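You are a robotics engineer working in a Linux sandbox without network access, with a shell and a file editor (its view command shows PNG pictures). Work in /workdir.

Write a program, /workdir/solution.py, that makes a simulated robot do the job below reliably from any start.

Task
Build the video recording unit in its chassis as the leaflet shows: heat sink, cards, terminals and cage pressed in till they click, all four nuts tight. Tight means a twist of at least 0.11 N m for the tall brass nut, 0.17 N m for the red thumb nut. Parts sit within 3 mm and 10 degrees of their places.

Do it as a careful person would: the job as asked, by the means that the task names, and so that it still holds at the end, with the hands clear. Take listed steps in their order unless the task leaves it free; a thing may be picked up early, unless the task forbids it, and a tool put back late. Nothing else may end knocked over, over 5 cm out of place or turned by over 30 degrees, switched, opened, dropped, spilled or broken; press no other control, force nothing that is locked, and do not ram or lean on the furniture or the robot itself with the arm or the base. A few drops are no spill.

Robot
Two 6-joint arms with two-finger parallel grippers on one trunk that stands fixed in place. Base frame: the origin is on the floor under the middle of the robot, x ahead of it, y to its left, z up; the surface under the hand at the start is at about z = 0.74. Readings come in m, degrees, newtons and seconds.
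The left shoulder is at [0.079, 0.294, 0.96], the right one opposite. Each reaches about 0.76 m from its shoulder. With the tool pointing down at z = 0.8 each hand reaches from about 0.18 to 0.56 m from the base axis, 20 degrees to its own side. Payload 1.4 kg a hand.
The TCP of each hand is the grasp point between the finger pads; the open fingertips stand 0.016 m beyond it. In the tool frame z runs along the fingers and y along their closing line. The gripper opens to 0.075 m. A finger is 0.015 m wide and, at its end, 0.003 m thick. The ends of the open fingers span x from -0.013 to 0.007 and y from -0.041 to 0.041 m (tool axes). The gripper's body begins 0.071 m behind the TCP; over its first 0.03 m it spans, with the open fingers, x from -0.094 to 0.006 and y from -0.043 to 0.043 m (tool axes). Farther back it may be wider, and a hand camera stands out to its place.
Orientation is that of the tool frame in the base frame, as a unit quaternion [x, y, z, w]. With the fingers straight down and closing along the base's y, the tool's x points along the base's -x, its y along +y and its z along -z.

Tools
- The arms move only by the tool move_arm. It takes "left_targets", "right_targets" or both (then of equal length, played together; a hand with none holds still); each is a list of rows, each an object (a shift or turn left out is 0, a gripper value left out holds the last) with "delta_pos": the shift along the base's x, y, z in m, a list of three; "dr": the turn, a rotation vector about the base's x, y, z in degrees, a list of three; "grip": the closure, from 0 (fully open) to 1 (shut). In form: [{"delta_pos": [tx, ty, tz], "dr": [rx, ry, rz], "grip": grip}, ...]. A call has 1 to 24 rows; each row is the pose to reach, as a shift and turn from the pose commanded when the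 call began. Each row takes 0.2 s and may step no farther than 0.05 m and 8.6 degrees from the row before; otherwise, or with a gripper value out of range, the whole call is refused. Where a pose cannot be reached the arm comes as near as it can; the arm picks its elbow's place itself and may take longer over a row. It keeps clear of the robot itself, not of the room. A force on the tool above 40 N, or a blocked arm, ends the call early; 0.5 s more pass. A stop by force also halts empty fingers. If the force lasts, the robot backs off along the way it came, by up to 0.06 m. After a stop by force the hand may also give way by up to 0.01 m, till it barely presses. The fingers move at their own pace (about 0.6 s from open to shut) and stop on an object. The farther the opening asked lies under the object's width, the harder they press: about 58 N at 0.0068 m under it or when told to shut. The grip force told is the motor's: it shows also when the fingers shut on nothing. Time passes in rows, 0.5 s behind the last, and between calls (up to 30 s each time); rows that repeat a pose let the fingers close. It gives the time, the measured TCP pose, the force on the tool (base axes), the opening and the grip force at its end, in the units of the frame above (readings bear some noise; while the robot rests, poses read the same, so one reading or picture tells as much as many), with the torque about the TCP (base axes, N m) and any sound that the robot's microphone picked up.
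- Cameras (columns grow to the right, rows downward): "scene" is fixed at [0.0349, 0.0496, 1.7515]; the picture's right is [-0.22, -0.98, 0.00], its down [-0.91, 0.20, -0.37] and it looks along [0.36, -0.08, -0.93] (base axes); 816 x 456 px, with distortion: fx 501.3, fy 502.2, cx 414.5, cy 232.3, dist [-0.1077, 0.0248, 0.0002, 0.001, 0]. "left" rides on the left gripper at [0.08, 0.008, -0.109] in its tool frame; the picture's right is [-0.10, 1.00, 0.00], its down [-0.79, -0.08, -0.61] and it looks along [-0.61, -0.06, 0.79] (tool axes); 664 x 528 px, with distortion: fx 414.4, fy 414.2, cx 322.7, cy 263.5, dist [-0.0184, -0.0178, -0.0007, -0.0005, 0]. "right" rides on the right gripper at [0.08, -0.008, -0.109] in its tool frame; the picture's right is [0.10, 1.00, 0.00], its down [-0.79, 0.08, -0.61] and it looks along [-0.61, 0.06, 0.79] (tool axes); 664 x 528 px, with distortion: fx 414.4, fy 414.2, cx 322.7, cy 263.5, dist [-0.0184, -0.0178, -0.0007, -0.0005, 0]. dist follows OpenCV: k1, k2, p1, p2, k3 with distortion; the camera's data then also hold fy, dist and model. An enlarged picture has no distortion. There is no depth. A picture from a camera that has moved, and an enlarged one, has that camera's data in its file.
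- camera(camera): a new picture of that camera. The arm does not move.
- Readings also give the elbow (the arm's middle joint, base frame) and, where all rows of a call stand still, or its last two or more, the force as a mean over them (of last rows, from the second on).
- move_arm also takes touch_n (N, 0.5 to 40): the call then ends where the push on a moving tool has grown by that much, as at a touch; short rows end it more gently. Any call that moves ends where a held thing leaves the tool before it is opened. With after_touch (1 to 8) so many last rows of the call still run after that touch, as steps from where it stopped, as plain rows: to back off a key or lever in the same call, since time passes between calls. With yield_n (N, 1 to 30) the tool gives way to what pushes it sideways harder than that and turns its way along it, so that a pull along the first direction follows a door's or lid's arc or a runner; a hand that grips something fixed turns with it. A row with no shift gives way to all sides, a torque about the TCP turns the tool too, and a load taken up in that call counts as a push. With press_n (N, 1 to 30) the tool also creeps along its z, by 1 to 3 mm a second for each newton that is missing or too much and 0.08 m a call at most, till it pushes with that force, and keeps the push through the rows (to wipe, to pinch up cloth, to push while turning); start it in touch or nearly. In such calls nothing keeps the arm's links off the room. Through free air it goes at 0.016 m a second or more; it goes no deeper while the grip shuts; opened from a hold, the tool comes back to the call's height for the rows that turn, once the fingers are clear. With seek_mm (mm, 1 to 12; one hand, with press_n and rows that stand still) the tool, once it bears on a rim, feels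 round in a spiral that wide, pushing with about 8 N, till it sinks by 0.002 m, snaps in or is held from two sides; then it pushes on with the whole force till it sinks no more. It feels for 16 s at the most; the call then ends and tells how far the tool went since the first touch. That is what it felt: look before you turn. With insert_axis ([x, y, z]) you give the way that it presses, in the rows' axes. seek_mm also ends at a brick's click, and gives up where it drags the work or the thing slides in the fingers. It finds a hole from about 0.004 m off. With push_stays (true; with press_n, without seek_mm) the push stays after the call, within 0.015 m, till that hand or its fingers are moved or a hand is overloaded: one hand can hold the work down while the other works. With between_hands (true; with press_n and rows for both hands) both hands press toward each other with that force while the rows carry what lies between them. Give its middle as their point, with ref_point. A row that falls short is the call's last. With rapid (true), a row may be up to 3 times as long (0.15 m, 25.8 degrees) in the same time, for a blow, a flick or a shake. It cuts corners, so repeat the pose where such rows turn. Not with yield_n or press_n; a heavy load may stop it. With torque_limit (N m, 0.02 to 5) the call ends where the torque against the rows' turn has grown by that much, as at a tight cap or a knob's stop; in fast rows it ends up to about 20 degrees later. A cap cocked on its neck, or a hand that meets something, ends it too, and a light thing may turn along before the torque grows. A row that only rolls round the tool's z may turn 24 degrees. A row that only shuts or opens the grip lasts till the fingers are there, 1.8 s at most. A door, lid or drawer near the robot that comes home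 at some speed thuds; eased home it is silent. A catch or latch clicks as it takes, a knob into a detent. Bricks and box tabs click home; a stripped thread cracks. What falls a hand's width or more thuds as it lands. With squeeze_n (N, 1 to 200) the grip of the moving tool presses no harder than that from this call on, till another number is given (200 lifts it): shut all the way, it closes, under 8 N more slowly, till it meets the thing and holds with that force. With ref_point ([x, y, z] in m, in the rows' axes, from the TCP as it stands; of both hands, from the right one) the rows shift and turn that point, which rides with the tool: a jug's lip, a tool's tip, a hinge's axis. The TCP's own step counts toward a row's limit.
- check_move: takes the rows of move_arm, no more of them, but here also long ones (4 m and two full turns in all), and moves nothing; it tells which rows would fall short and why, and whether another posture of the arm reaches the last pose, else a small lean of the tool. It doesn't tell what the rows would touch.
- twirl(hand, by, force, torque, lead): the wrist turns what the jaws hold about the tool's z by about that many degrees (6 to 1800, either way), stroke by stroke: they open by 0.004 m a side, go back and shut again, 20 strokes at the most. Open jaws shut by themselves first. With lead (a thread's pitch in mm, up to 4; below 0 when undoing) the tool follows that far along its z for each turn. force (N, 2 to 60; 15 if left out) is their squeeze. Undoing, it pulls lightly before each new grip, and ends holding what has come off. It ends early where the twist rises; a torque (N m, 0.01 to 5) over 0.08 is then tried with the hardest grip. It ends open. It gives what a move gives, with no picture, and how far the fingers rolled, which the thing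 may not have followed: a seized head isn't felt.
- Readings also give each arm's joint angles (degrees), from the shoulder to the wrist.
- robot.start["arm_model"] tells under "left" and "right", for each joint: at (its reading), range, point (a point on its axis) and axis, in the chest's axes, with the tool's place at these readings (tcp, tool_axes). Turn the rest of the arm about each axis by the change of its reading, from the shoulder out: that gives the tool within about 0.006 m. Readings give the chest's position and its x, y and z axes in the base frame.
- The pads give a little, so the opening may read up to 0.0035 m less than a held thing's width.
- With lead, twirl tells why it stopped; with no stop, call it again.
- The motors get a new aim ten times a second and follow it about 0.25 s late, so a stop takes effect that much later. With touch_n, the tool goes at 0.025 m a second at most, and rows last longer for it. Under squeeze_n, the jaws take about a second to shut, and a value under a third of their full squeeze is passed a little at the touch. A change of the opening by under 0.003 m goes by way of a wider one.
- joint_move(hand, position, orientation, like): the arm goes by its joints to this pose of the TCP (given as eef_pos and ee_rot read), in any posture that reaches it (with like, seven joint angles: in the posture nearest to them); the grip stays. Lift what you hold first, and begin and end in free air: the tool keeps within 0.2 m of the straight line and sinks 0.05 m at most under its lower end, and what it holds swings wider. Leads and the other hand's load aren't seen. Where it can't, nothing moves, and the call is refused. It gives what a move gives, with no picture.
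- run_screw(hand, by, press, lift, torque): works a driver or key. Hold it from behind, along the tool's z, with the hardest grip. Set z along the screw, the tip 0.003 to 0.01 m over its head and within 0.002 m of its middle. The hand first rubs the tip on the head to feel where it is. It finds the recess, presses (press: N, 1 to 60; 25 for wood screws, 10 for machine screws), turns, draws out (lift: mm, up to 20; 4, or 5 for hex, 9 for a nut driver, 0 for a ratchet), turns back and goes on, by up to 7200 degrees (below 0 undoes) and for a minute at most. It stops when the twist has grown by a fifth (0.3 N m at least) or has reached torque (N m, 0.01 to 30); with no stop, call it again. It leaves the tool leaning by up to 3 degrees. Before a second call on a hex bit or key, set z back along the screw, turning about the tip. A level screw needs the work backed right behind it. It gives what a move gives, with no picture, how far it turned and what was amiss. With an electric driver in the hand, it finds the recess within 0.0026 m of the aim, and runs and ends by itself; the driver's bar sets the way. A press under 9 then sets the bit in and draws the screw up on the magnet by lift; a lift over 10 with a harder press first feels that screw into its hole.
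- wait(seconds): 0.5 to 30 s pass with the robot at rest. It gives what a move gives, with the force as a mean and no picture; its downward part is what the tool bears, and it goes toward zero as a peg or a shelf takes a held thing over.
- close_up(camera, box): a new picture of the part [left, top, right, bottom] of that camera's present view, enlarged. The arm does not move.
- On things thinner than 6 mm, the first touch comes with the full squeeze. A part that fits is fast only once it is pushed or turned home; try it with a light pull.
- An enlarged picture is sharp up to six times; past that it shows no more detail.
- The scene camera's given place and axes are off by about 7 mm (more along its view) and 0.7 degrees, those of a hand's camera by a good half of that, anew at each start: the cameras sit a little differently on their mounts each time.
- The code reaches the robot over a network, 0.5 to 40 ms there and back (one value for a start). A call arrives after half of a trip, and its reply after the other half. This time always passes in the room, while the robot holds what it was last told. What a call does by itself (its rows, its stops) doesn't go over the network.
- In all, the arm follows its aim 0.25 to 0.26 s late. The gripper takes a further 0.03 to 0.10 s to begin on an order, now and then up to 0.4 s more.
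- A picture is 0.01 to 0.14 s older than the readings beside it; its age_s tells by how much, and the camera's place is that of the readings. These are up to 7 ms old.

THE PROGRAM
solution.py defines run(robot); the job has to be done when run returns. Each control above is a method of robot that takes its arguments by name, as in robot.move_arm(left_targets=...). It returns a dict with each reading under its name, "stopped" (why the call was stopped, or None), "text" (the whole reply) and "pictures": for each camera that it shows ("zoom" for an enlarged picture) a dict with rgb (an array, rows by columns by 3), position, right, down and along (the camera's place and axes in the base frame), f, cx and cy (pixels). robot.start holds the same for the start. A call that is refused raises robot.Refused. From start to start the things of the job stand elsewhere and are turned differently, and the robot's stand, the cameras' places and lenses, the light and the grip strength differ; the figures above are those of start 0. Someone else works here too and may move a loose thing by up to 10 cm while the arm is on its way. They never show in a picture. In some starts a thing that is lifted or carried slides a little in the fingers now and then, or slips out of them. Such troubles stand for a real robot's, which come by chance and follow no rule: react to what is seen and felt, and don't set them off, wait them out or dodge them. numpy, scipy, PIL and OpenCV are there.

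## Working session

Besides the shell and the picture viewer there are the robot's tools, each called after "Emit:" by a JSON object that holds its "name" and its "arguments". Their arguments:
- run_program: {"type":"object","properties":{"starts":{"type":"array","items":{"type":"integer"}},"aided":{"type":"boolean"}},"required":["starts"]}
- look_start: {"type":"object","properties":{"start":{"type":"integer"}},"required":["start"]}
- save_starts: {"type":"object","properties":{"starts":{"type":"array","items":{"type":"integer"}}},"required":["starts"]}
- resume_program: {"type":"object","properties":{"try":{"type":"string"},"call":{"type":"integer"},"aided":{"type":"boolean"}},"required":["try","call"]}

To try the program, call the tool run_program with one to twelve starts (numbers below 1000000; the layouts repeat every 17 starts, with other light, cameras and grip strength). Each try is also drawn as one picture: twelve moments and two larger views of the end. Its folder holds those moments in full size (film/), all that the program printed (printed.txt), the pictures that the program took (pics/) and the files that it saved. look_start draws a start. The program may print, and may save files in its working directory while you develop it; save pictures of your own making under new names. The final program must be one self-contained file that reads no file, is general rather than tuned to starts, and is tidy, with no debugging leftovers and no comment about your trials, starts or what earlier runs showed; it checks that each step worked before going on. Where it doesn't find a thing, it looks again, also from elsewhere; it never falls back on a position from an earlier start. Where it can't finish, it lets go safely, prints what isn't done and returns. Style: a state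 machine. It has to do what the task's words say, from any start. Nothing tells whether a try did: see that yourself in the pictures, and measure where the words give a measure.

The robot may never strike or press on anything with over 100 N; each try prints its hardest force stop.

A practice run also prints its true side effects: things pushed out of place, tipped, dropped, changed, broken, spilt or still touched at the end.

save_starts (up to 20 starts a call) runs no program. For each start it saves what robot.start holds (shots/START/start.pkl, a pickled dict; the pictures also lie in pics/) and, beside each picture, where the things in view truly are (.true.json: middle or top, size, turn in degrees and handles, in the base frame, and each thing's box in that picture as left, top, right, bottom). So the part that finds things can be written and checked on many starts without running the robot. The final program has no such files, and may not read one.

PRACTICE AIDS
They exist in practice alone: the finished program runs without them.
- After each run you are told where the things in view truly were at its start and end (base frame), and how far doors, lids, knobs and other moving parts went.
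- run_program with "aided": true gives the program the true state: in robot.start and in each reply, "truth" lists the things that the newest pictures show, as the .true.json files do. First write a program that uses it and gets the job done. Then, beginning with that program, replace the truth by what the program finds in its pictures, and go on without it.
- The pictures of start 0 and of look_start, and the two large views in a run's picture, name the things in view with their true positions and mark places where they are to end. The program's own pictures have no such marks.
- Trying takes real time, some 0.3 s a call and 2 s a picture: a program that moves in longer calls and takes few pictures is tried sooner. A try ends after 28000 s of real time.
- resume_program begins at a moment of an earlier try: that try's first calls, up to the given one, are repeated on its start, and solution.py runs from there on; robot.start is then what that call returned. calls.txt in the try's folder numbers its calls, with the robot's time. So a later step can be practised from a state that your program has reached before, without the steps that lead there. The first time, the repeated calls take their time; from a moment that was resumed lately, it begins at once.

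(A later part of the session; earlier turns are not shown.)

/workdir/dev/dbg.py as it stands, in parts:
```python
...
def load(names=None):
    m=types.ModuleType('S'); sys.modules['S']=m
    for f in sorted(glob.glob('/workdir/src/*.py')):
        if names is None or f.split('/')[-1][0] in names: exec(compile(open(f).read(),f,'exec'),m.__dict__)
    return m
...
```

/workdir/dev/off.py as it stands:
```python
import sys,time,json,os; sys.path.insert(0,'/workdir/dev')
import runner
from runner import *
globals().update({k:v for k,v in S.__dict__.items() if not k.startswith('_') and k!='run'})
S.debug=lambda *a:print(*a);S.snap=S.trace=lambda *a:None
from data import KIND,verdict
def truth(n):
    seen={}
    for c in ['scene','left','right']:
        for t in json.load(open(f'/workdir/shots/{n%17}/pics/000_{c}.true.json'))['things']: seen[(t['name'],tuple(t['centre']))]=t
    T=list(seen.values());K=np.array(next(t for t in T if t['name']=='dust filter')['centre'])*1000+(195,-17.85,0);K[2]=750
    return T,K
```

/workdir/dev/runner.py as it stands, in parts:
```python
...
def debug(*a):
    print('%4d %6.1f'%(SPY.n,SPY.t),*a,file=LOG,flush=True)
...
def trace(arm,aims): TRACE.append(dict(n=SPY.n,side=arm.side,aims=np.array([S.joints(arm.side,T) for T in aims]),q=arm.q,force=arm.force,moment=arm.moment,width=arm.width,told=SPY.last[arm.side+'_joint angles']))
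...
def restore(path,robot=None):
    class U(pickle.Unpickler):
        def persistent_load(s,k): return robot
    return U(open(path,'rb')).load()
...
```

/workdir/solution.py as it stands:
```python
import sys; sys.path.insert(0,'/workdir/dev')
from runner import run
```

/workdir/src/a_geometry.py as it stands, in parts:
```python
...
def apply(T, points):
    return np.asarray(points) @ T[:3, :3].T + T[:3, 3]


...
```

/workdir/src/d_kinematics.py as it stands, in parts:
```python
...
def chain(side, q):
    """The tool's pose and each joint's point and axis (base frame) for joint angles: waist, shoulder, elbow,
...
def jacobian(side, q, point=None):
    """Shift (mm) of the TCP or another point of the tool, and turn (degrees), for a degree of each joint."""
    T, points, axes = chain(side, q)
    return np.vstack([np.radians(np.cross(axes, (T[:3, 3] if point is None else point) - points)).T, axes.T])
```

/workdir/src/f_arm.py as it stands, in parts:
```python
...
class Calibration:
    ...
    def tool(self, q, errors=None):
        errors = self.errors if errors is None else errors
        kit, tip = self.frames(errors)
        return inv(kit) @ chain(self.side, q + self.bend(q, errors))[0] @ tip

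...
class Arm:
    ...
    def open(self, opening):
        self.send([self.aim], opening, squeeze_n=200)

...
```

```bash
cd /workdir; cat > tmp/v5.py <<'E'
import sys;sys.path.insert(0,'dev')
from off import *
TR=pickle.load(open('runs/022_start6/trace.pkl','rb'));job=restore('runs/022_start6/end.pkl');arm=job.arms['left']
ns=[int(l.split()[0]) for l in open('runs/022_start6/debug.txt') if 'twist' in l]
E=[[t for t in TR if t['n']<=n][-1] for n in ns];nut=np.array((30,-5,28.))
out=[]
for t in E:
    q=t['q'];T=arm.local@arm.calibration.tool(q);Tr=chain('left',q)[0];local=apply(inv(T),nut)
    J=jacobian('left',q,apply(Tr,local));Jr=np.vstack([np.degrees(J[:3])/1000,J[3:]])  # m/rad
    axis=Tr[:3,:3]@T[:3,:3].T@Z
    J0=jacobian('left',q);J0=np.vstack([np.degrees(J0[:3])/1000,J0[3:]])
    tau_r=-J0.T@np.r_[t['force'],t['moment']];tau_d=(t['aims'][-1]-q)*STIFFNESS/1000
    dq=t['aims'][-1]-t['aims'][-4]
    row=[]
    for tau in (tau_r,tau_d):
        w=np.linalg.solve(Jr.T,tau);row.append(-w[3:]@axis)
        fr=FRICTION*STIFFNESS/1000
        for sm,sf in((0.1,.6),(0.3,.6)):
            P=np.diag(np.r_[6,6,6,sm,sm,3]**2);N=np.diag((sf*fr)**2)
            w=P@Jr@np.linalg.solve(Jr.T@P@Jr+N,tau-fr*np.tanh(dq/0.5));row.append(-w[3:]@axis)
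    out.append(row+list(t['aims'][-1]-q))
out=np.array(out);print(dq);print(out[:30].mean(0));print(out[:30].std(0));print(out[30:])
E
python tmp/v5.py
```

```text
[ 1.59  4.13 -8.9  10.18 -8.02 15.52]
[ 0.05 -0.05 -0.15  0.76  0.04  0.05  0.24  0.94  0.    1.32  0.23  0.35]
[0.04 0.03 0.03 0.69 0.06 0.15 0.06 0.21 0.45 0.41 0.21 0.18]
[[ 0.03 -0.07 -0.17  0.69  0.04  0.04  0.17  0.95  0.08  1.25  0.45  0.49]
 [ 0.04 -0.03 -0.13  0.66  0.07  0.06  0.22  0.85  0.04  0.93 -0.1   0.43]
 [ 0.06 -0.04 -0.13  0.67  0.08  0.07  0.24  0.96  0.11  1.12  0.16  0.54]
 [ 0.07 -0.   -0.1   1.61  0.15  0.28  0.35  1.26 -0.48  1.72 -0.1   0.65]
 [ 0.12 -0.   -0.11  1.25  0.04  0.12  0.18  1.16 -0.34  1.32  0.12  0.28]
 [ 0.09 -0.01 -0.1   0.63  0.15  0.13  0.44  0.66  0.16  1.82  0.12  0.76]
 [ 0.09 -0.05 -0.15  0.54  0.08  0.05  0.36  0.79  0.2   1.47  0.19  0.49]
 [ 0.08  0.01 -0.09  0.97  0.15  0.18  0.13  1.04 -0.03  1.26  0.32  1.02]
 [ 0.1   0.01 -0.09  0.17  0.03 -0.05  0.18  0.8   0.41  0.82  0.4   0.5 ]
 [ 0.15  0.07 -0.03  1.16  0.12  0.18  0.14  1.08 -0.2   1.36  0.36  0.86]
 [ 0.05 -0.02 -0.11 -0.42  0.05 -0.12  0.18  0.65  0.83  0.47  0.34  0.64]
 [ 0.21  0.08 -0.03  0.71  0.1   0.09  0.24  1.01  0.08  0.88  0.21  0.67]
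 [ 0.07 -0.05 -0.14  0.07  0.09 -0.02  0.18  0.73  0.52  0.85  0.45  0.79]
 [ 0.26  0.09 -0.    1.53  0.26  0.35  0.16  1.32 -0.35  1.02 -0.19  1.33]
 [ 0.35  0.2   0.1   0.44  0.24  0.18  0.29  0.84  0.38  0.79 -0.21  1.29]]
```

```bash
cd /workdir && wc -l src/*.py && cat build.py && cat dev/cfg.json
```

```text
   264 src/a_geometry.py
   162 src/b_models.py
   259 src/c_vision.py
    79 src/d_kinematics.py
   122 src/e_world.py
   239 src/f_arm.py
    81 src/g_motion.py
    77 src/h_sight.py
   197 src/i_search.py
   216 src/j_bench.py
   311 src/k_plan.py
   132 src/l_hands.py
    61 src/m_nuts.py
   266 src/p_job.py
  2466 total
import glob,sys
if sys.argv[1:]==['dev']:
    open('solution.py','w').write("import sys; sys.path.insert(0,'/workdir/dev')\nfrom runner import run\n")
else:
    text=''.join(l for f in sorted(glob.glob('src/*.py')) for l in open(f).read().replace('\n# ------','\n\n# ------',1).splitlines(True) if not l.rstrip().endswith('#d'))
    while '\n\n\n\n' in text: text=text.replace('\n\n\n\n','\n\n\n')
    open('solution.py','w').write(text);print(len(text.splitlines()),'lines')
{"keep":0,"hook":"/workdir/tmp/h9.py"}
```

```bash
cd /workdir && cat src/a_geometry.py src/b_models.py
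```

```text
"""Builds the video recording unit with two soft arms and their hand cameras.

Lengths are in millimetres and angles in degrees. The world frame has its origin on the mat under the middle of
the chassis. Every part is modelled as it sits in the finished unit, with its origin in the middle of its foot.
"""
import copy
import enum
import functools
import itertools

import cv2
import numpy as np
from scipy import sparse
from scipy.spatial import ConvexHull
from scipy.spatial.transform import Rotation

cv2.setNumThreads(1)

# ---------------------------------------------------------------------------------------------------- geometry

X, Y, Z = np.eye(3)
SIDES = {"left": 1, "right": -1}


def unit(v):
    return np.asarray(v, float) / max(np.linalg.norm(v), 1e-12)


def spin(vector):
    """Rotation matrix of a rotation vector in degrees."""
    return cv2.Rodrigues(np.radians(np.asarray(vector, float)))[0]


def spin_of(R):
    """Rotation vector in degrees of a rotation matrix."""
    return Rotation.from_matrix(R[:3, :3]).as_rotvec(degrees=True)


def angle(a, b):
    return float(np.degrees(np.arccos(np.clip(unit(a) @ unit(b), -1, 1))))


def pose(p=(0, 0, 0), R=None):
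    T = np.eye(4)
    T[:3, 3] = p
    if R is not None:
        T[:3, :3] = R
    return T


def inv(T):
    return pose(-T[:3, :3].T @ T[:3, 3], T[:3, :3].T)


def apply(T, points):
    return np.asarray(points) @ T[:3, :3].T + T[:3, 3]


def shifted(T, d):
    return pose(T[:3, 3] + d, T[:3, :3])


def turned(T, vector, about):
    """The pose T after a turn by a world rotation vector about a world point."""
    R = spin(vector)
    return pose(about + R @ (T[:3, 3] - about), R @ T[:3, :3])


def blend(A, B, s, point=(0, 0, 0)):
    """The pose a share s of the way from A to B, with the given point of the body moving straight."""
    R = spin(s * spin_of(B[:3, :3] @ A[:3, :3].T)) @ A[:3, :3]
    return pose((1 - s) * apply(A, point) + s * apply(B, point) - R @ point, R)


def gap(A, B, point=(0, 0, 0)):
    """Distance of a body point and angle between two poses."""
    return (float(np.linalg.norm(apply(A, point) - apply(B, point))),
            float(np.linalg.norm(spin_of(A[:3, :3] @ B[:3, :3].T))))


def swing(a, b):
    """The smallest rotation vector that turns direction a into direction b."""
    axis = np.cross(a, b)
    if np.linalg.norm(axis) < 1e-9:
        axis = np.cross(a, X if abs(unit(a)[0]) < 0.9 else Y)
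    return unit(axis) * angle(a, b)


class Solid:
    """A convex piece of a model, with the lines on it that a camera may see."""

    def __init__(self, corners, colour, lines=(), barrel=None):
        self.corners = np.array(corners, float)
        self.colour = colour
        self.lines = [np.array(line, float) for line in lines]
        self.barrel = barrel
        planes = ConvexHull(self.corners).equations
        self.planes = planes[np.sort(np.unique(planes.round(5) + 0.0, axis=0, return_index=True)[1])]

    def depth(self, points):
        """Signed distance of points from the solid, negative inside."""
        return (points @ self.planes[:, :3].T + self.planes[:, 3]).max(-1)

    def moved(self, T):
        return Solid(apply(T, self.corners), self.colour, [apply(T, line) for line in self.lines],
                     self.barrel and (apply(T, self.barrel[0]), self.barrel[1]))

    def ridges(self):
        """The straight edges of the hull."""
        on = np.abs(self.corners @ self.planes[:, :3].T + self.planes[:, 3]) < 1e-3
        return [self.corners[[i, j]] for i, j in itertools.combinations(range(len(on)), 2)
                if (on[i] & on[j]).sum() >= 2]


def box(x, y, z, colour, drawn=True):
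    corners = np.array(list(itertools.product(x, y, z)), float)
    lines = [corners[[i, i + bit]] for i in range(8) for bit in (1, 2, 4) if not i & bit]
    return Solid(corners, colour, lines if drawn else ())


def span(middle, length):
    return middle - length / 2, middle + length / 2


def ring(centre, radius, axis=2, count=32):
    a = np.linspace(0, 2 * np.pi, count + 1)
    return np.asarray(centre) + radius * np.roll(np.c_[0 * a, np.cos(a), np.sin(a)], axis, 1)


def barrel(foot, radius, length, colour, axis=2):
    ends = np.array([foot, foot + length * np.eye(3)[axis]], float)
    corners = np.vstack([ring(e, radius, axis, 12)[:-1] for e in ends])
    return Solid(corners, colour, [ring(e, radius, axis) for e in ends], (ends, radius))


def patch(x, y, z):
    """The outline of an upright or level rectangle; one of the three ranges is a single number."""
    corners = np.array(list(itertools.product(*map(np.atleast_1d, (x, y, z)))), float)
    return corners[[0, 1, 3, 2, 0]]


def socket(middle, opening, z, wall, chamfer, colour):
    """Four walls round an opening whose mouth is chamfered."""
    section = [(0, z[0]), (wall, z[0]), (wall, z[1]), (chamfer, z[1]), (0, z[1] - chamfer)]
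    solids = []
    for axis, sign in itertools.product((0, 1), (-1, 1)):
        def rail(out, height, extra):
            ends = np.tile([*middle, height], (2, 1)).astype(float)
            ends[:, axis] += sign * (opening[axis] / 2 + out)
            ends[:, 1 - axis] += span(0, opening[1 - axis] + 2 * extra)
            return ends

        lines = [rail(out, height, out) for out, height in section]
        lines += [np.array([lines[1][axis ^ (sign > 0)], lines[2][axis ^ (sign > 0)]])]
        solids.append(Solid(np.vstack([rail(*s, wall) for s in section]), colour, lines))
    return solids


def along(lines, step):
    """Evenly spaced points on polylines, with their tangents."""
    points, tangents = [np.zeros((0, 3))], [np.zeros((0, 3))]
    for line in lines:
        d = np.diff(line, axis=0)
        length = np.linalg.norm(d, axis=1)
        run = np.r_[0, np.cumsum(length)]
        count = max(int(round(run[-1] / step)), 1 if len(line) == 2 else 8)
        s = (np.arange(count) + 0.5) / count * run[-1]
        k = np.searchsorted(run, s) - 1
        tangents.append(d[k] / length[k, None])
        points.append(line[k] + tangents[-1] * (s - run[k])[:, None])
    return np.vstack(points), np.vstack(tangents)


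class Model:
    """A rigid thing made of convex solids, with marks (polylines) drawn and paints (solids) laid on it."""

    def __init__(self, solids, marks=(), step=1.5, halo=0.8, paints=()):
        self.solids, self.step, self.halo, self.paints = solids, step, halo, paints
        self.planes = np.vstack([s.planes for s in solids]).astype(np.float32)
        self.first = np.cumsum([0] + [len(s.planes) for s in solids])[:-1]
        self.corners = np.vstack([s.corners for s in solids])
        self.low, self.high = self.corners.min(0), self.corners.max(0)
        self.middle = (self.low + self.high) / 2
        self.radius = float(np.linalg.norm(self.corners - self.middle, axis=1).max())
        self.marks = marks
        self._edges = None

    def skin(self):
        """Points along all ridges."""
        return np.vstack([self.corners, along([r for s in self.solids for r in s.ridges()], 4.0)[0]])

    def balls(self):
        """The middle and the radius of each solid."""
        middles = [(s.corners.min(0) + s.corners.max(0)) / 2 for s in self.solids]
        return np.array(middles), np.array([np.linalg.norm(s.corners - m, axis=1).max() for s, m in zip(self.solids, middles)])

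    def depths(self, points):
        points = np.asarray(points, np.float32)
        return np.maximum.reduceat(points @ self.planes[:, :3].T + self.planes[:, 3], self.first, axis=1)

    def depth(self, points):
        return self.depths(points).min(1)

    def edges(self):
        """Points and tangents on the creases, colour borders and marks."""
        if self._edges is None:
            p, t = along([line for s in self.solids for line in s.lines], self.step)
            u = np.cross(t, np.where(np.abs(t[:, 2:]) > 0.9, X, Z))
            u /= np.linalg.norm(u, axis=1, keepdims=True)
            v = np.cross(t, u)
            colours = np.unique([s.colour for s in self.solids], return_inverse=True)[1]
            around = []
            for a, b in ((1, 1), (1, -1), (-1, -1), (-1, 1)):
                d = self.depths(p + 0.45 * (a * u + b * v))
                around.append(np.where(d.min(1) < 0, colours[d.argmin(1)], -1))
            around = np.array(around)
            flush = ((around == np.roll(around, 1, 0)).sum(0) == 2) & ((around < 0).sum(0) == 2)
            keep = (around < 0).any(0) & ~flush
            keep &= self._first_of_its_place(p)
            mp, mt = along(self.marks, self.step)
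            self._edges = np.vstack([p[keep], mp]), np.vstack([t[keep], mt])
        return self._edges

    @staticmethod
    def _first_of_its_place(points):
        keep = np.zeros(len(points), bool)
        keep[np.unique(points.round(1) + 0.0, axis=0, return_index=True)[1]] = True
        return keep

    def outline(self, eye):
        """The edges, with the flanks of round solids as seen from the eye (model frame)."""
        lines = []
        for s in self.solids:
            if s.barrel:
                ends, radius = s.barrel
                side = radius * unit(np.cross(ends[1] - ends[0], eye - ends[0]))
                lines += [ends + side, ends - side]
        p, t = along(lines, self.step)
        return np.vstack([self.edges()[0], p]), np.vstack([self.edges()[1], t])

    def entry(self, eye, points, grow=0.0):
        """For each ray from the eye to a point and each solid: the share of the way at which it enters (or inf)."""
        start = (self.planes[:, :3] @ eye + self.planes[:, 3] - grow).astype(np.float32)
        rate = np.asarray(points - eye, np.float32) @ self.planes[:, :3].T
        with np.errstate(divide="ignore", invalid="ignore"):
            cross = -start / rate
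        enter = np.maximum.reduceat(np.where(rate < 0, cross, 0), self.first, axis=1)
        leave = np.minimum.reduceat(np.where(rate >= 0, cross, np.inf), self.first, axis=1)
        return np.where(enter < leave, enter, np.inf)

    def hides(self, eye, points, grow=-0.12):
        return self.entry(eye, points, grow).min(1) < 1

    def colours_seen(self, eye, points):
        """The colour at which each ray from the eye through a point meets the model; empty where it misses."""
        entries = self.entry(eye, points)
        share = entries.min(1)
        names = np.array([s.colour for s in self.solids], "U8")[entries.argmin(1)]
        hits = eye + np.minimum(share, 9)[:, None] * (points - eye)
        for paint in self.paints:
            names[paint.depth(hits) < 0] = paint.colour
        return np.where(np.isfinite(share), names, "")

# ------------------------------------------------------------------------------------------------------ models

TABLE_Z, TABLE_FRONT = -10.0, -295.0
MAT = ((-254.3, 92.9), (-325.8, 291.5))
FLOOR_Z, BOARD_Z, PCB = 6.0, 10.0, 1.6
BOARD_AT = np.array([10.0, 35.0, BOARD_Z])
STUDS = ((30.0, -5.0), (-24.0, 75.0))
STUD_TOP = 21.0
POSTS = ((53.0, -24.5), (-53.0, -24.5))
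SHOULDER_Z, POST_TOP = 82.0, 95.0
LID_Z, LID_HEIGHT = 20.0, 66.0


def at(x, y, z):
    return np.array([x, y, z], float)


def block(middle, size, z, colour, drawn=True):
    return box(span(middle[0], size[0]), span(middle[1], size[1]), z, colour, drawn)


def fence(middle, size, wall, z, colour):
    """Four plain walls of the given outer size."""
    (x, y), (a, b) = middle, size
    return [solid for s in (-0.5, 0.5) for solid in (block((x + s * (a - wall), y), (wall, b), z, colour),
                                                     block((x, y + s * (b - wall)), (a - 2 * wall, wall), z, colour))]


def chassis_solids():
    floor = (FLOOR_Z, BOARD_Z)
    solids = [block((0, 0), (125, 185), (0, FLOOR_Z), "grey")]
    solids += fence((0, 0), (130, 190), 2.5, (0, 24.5), "black") + fence((0, 0), (146, 206), 7.7, (0, 6), "wood")
    for x, y in STUDS:
        solids += [barrel(at(x, y, FLOOR_Z), 3.8, 4, "brass"), barrel(at(x, y, BOARD_Z), 1.9, STUD_TOP - BOARD_Z - 1, "brass")]
    for x, y in POSTS:
        solids += [barrel(at(x, y, FLOOR_Z), 4.35, SHOULDER_Z - FLOOR_Z, "steel"),
                   barrel(at(x, y, SHOULDER_Z), 2.4, POST_TOP - SHOULDER_Z - 1, "steel")]
    for x, y in ((50, 79), (48, 41), (6, 35), (-30, -9), (-30, 29)):
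        solids.append(barrel(at(x, y, FLOOR_Z), 3.8, floor[1] - floor[0], "black"))
    for s in (-1, 1):
        solids += [block((0, -60 + 29.1 * s), (60, 2.6), (FLOOR_Z, 15), "black"),
                   block((56.15 * s, -60), (2.6, 40), (FLOOR_Z, 15), "black")]
    solids += socket((-48, 40), (11.8, 41.7), (FLOOR_Z, 20), 2.1, 1.7, "black")
    return solids + socket((-58, 40), (4.4, 41.7), (FLOOR_Z, 19.7), 2.1, 1.7, "black")


HOLDERS = {
    "power card": ((-170, 262.8), (43.8, 3.8), 10), "terminal a": ((-170, 202.8), (8.6, 24.5), 5),
    "terminal b": ((-170, 137.8), (8.6, 24.5), 5), "coin cell": ((-170, 77.8), (21.8, 5), 10),
    "fan": ((-132, 17.8), (11.8, 41.8), 6), "filter": ((-195, 17.8), (4.8, 41.8), 14),
    "memory card": ((-75, 167.8), (3.8, 55.8), 10), "disk a": ((-160, -157.2), (101.8, 16.8), 9.5),
    "disk b": ((-160, -222.2), (101.8, 16.8), 9.5)}


def holder_solids():
    solids = [block((32, y), (70, 6), (0, 7.7), "wood") for y in (199.8, 259.8)]
    for middle, opening, height in HOLDERS.values():
        solids += fence(middle, np.add(opening, 9.2), 4.6, (0, height), "wood")
    return solids


def board_model():
    def slot(middle, outer, top, colour):
        return socket(middle, np.subtract(outer, 5.2), (PCB, top), 2.6, 1.5, colour)

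    solids = [block((0, 0), (94, 108), (0, PCB), "pcb"), block((-4, 4), (24, 24), (PCB, 2.5), "steel"),
              block((-3, -24), (7.5, 12), (PCB, 14.7), "yellow")]
    solids += [block((x, -24), (5.25, 12), (PCB, 14.7), "black") for x in (-9.375, 3.375)]
    solids += slot((-38, -8), (8.4, 60.4), 8.7, "white") + slot((10, 42), (48.4, 8.4), 8.6, "black")
    solids += slot((-16, -40), (26, 9), 8.7, "black") + slot((-4, 4), (38.2, 38.2), 4.6, "black")
    solids += slot((36, 22), (11.3, 27.4), 7.4, "green") + slot((36, -10), (11.3, 27.4), 7.4, "green")
    chips = ((41, 46, 6, 6), (39, -42, 8, 10), (22, 12, 6, 10), (22, -6, 6, 8), (16, -22, 6, 8), (16, 29.5, 10, 7),
             (0, 29.5, 6, 7), (-16, 29.5, 8, 7), (-28, -0.5, 4, 19), (-38, -46, 10, 6))
    solids += [block(c[:2], c[2:], (PCB, 2.05), "black") for c in chips]
    return Model(solids, [ring(at(x, y, BOARD_Z + PCB) - BOARD_AT, r) for x, y in STUDS for r in (2.6, 5.1)])


def terminal_model():
    places = 4.52 * np.arange(-2, 3)
    return Model([block((0, 0), (9.85, 23.8), (6, 18.1), "green"), block((0, 0), (6, 22), (0, 6), "green")],
                 [ring(at(0, y, 18.2), 1.5, 2, 16) for y in places]
                 + [patch(x, span(y, 2.8), (8.2, 12.2)) for y in places for x in (-5, 5)], 0.6,
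                 paints=[barrel(at(0, y, 17.5), 1.5, 1, "steel") for y in places]
                 + [block((0, y), (11, 2.8), (8.2, 12.2), "black") for y in places])


def cage_model():
    solids = [block((0, 0), (108, 54), (0, 2.3), "teal"), block((0, 0), (44, 3.8), (2.3, 40), "teal")]
    return Model(solids + [s for y in (-16, 16) for s in socket((0, y), (102.2, 16.6), (2.3, 22), 2.8, 1.5, "teal")])


def lid_model():
    under, plate = SHOULDER_Z - LID_Z, LID_HEIGHT + 4
    solids = fence((0, 0), (137, 197), 2, (0, under), "black")
    solids += [block((0, 0), (137, 197), (under, LID_HEIGHT), "black"), block((0, 0), (28, 89.6), (LID_HEIGHT, plate), "steel")]
    solids += [block((6.3 * k, 0), (2.8, 89.6), (plate, 83), "steel") for k in range(-2, 3)]
    return Model(solids, [ring(at(x, y, LID_HEIGHT), 3.1) for x, y in POSTS], 2.0)


CHASSIS = Model(chassis_solids(), step=2.0)
FIXTURES = Model(holder_solids())
KIT = Model(CHASSIS.solids + FIXTURES.solids + [box(*MAT, (TABLE_Z, 0), "mat")], step=2.0)
SURROUNDINGS = Model([box((-55, 300), (312, 700), (TABLE_Z, 55), "tray"), box((-270, 90), (-700, -352), (TABLE_Z, 45), "tray"),
                      box((95, 400), (-700, -300), (TABLE_Z, 40), "cloth"),
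                      Solid([(x, y, z) for x, z in ((100, TABLE_Z), (175, 260), (260, TABLE_Z)) for y in (-200, 200)], "paper")])
TRUNK = Model([box((-200, 165), (-380, 380), (500, 860), "trunk")]
              + [barrel(at(60, y, 500), 78, 530, "trunk") for y in (-300, 300)])
TRUNK_SEEN = Model([box((-200, 138), (-360, 360), (700, 835), "trunk")])
MODELS = {
    "board": board_model(),
    "brass nut": Model([barrel(at(0, 0, 0), 5.5, 13, "brass"), barrel(at(0, 0, 13), 7.75, 9, "brass")],
                       [ring(at(0, 0, z), 2.35) for z in (0, 22)], 0.6),
    "coin cell": Model([barrel(at(0, -1.6, 10), 10, 3.2, "steel", 1)], step=0.7),
    "heat sink": Model([block((0, 0), (32, 32), (0, 4.3), "steel")]
                       + [block((0, 30 * (k / 7 - 0.5)), (32, 2), (4.3, 18.3), "steel") for k in range(8)], step=1.0),
    "power card": Model([block((0, 0), (42, 2), (0, 32), "red"), block((0, 0), (16, 10), (10.8, 28.8), "yellow")]
                        + [block((x, 0), (6, 4.7), (10.8, 28.8), "black") for x in (-15, 15)], step=0.7),
    "memory card": Model([block((0, 0), (2, 54), (0, 28), "blue")]
                         + [block((0, 12.7 * (k - 1.5)), (4.4, 10), (10, 25), "black") for k in range(4)], step=1.0),
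    "terminal": terminal_model(),
    "fan": Model([block((0, 0), (9.5, 39.7), (0.15, 39.85), "black")],
                 [ring(at(x, 0, 20), r, 0) for x in (-4.85, 4.85) for r in (7.8, 18.5)], 1.0,
                 paints=[barrel(at(-6, 0, 20), 7.8, 12, "white", 0)]),
    "filter": Model([block((0, 0), (3, 40), (0, 56), "blue")], [patch(x, span(0, 34.5), (3, 42)) for x in (-1.5, 1.5)], 1.0,
                    paints=[block((0, 0), (4, 34.5), (3, 42), "steel")]),
    "cage": cage_model(),
    "disk": Model([block((0, 0), (100, 15), (0, 70), "black")], paints=[block((0, 0), (94, 16), (3, 67), "label")]),
    "lid": lid_model(),
    "red nut": Model([barrel(at(0, 0, 0), 5.8, 5, "red"), barrel(at(0, 0, 5), 11.8, 9, "red")],
                     [ring(at(0, 0, z), 2.85) for z in (0, 14)], 0.6)}

# The finger's sections from its tip back: z, the x of its slanted edge and its thickness.
FINGER = ((16, -5.2, 2.8), (0.5, -18.7, 5.4), (-11, -31.5, 7.4), (-34, -60, 17), (-47, -94, 23.5), (-68, -94, 23.5))
FINGER_FRONT, WIDEST = 6.0, 75.0


def finger_solids(width):
    return [Solid([(x, sign * (width / 2 + y), z) for z, back, thick in pair for x in (FINGER_FRONT, back) for y in (0, thick)],
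                  "hand") for sign in (-1, 1) for pair in zip(FINGER, FINGER[1:])]


def body_solids(side):
    eye = 8 * SIDES[side]
    cube = at(86, eye, -116) + np.array(list(itertools.product((-11.5, 11.5), repeat=3))) @ spin(37.6 * Y)
    return [box((-94, 6), (-43, 43), (-86, -56), "hand"), box((-94, -70), (-20, 20), (-112, -86), "hand"),
            barrel(at(-44, 0, -205), 30, 120, "hand"), box((-15, 80), span(eye, 11), (-122, -110), "hand"),
            Solid(cube, "hand")]


@functools.lru_cache(64)
def hand_cover(width):
    """What the hand hides from its own camera."""
    return Model(finger_solids(width) + [box((-94, 6), (-43 - width / 4, 43 + width / 4), (-86, -54), "hand")], halo=1.0)


def finger_outlines(width):
    """The lines that bound both fingers in the picture of their own camera."""
    lines = ([(-5.13, 0, 16), (-18.66, 0, 0.5), (-38.18, 1.96, -17), (-60.14, 0.16, -34)],
             [(6, 2.81, 15.36), (6, 7.41, -11.11), (6, 16.43, -33)], [(6, 2, 16), (6, 0, 16), (-5.13, 0, 16)])
    marks = [(np.array(line) + width / 2 * Y) * (1, sign, 1) for line in lines for sign in (-1, 1)]
    return Model([box((-1, 1), (-1, 1), (40, 41), "hand", False)], marks, 0.8)
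```

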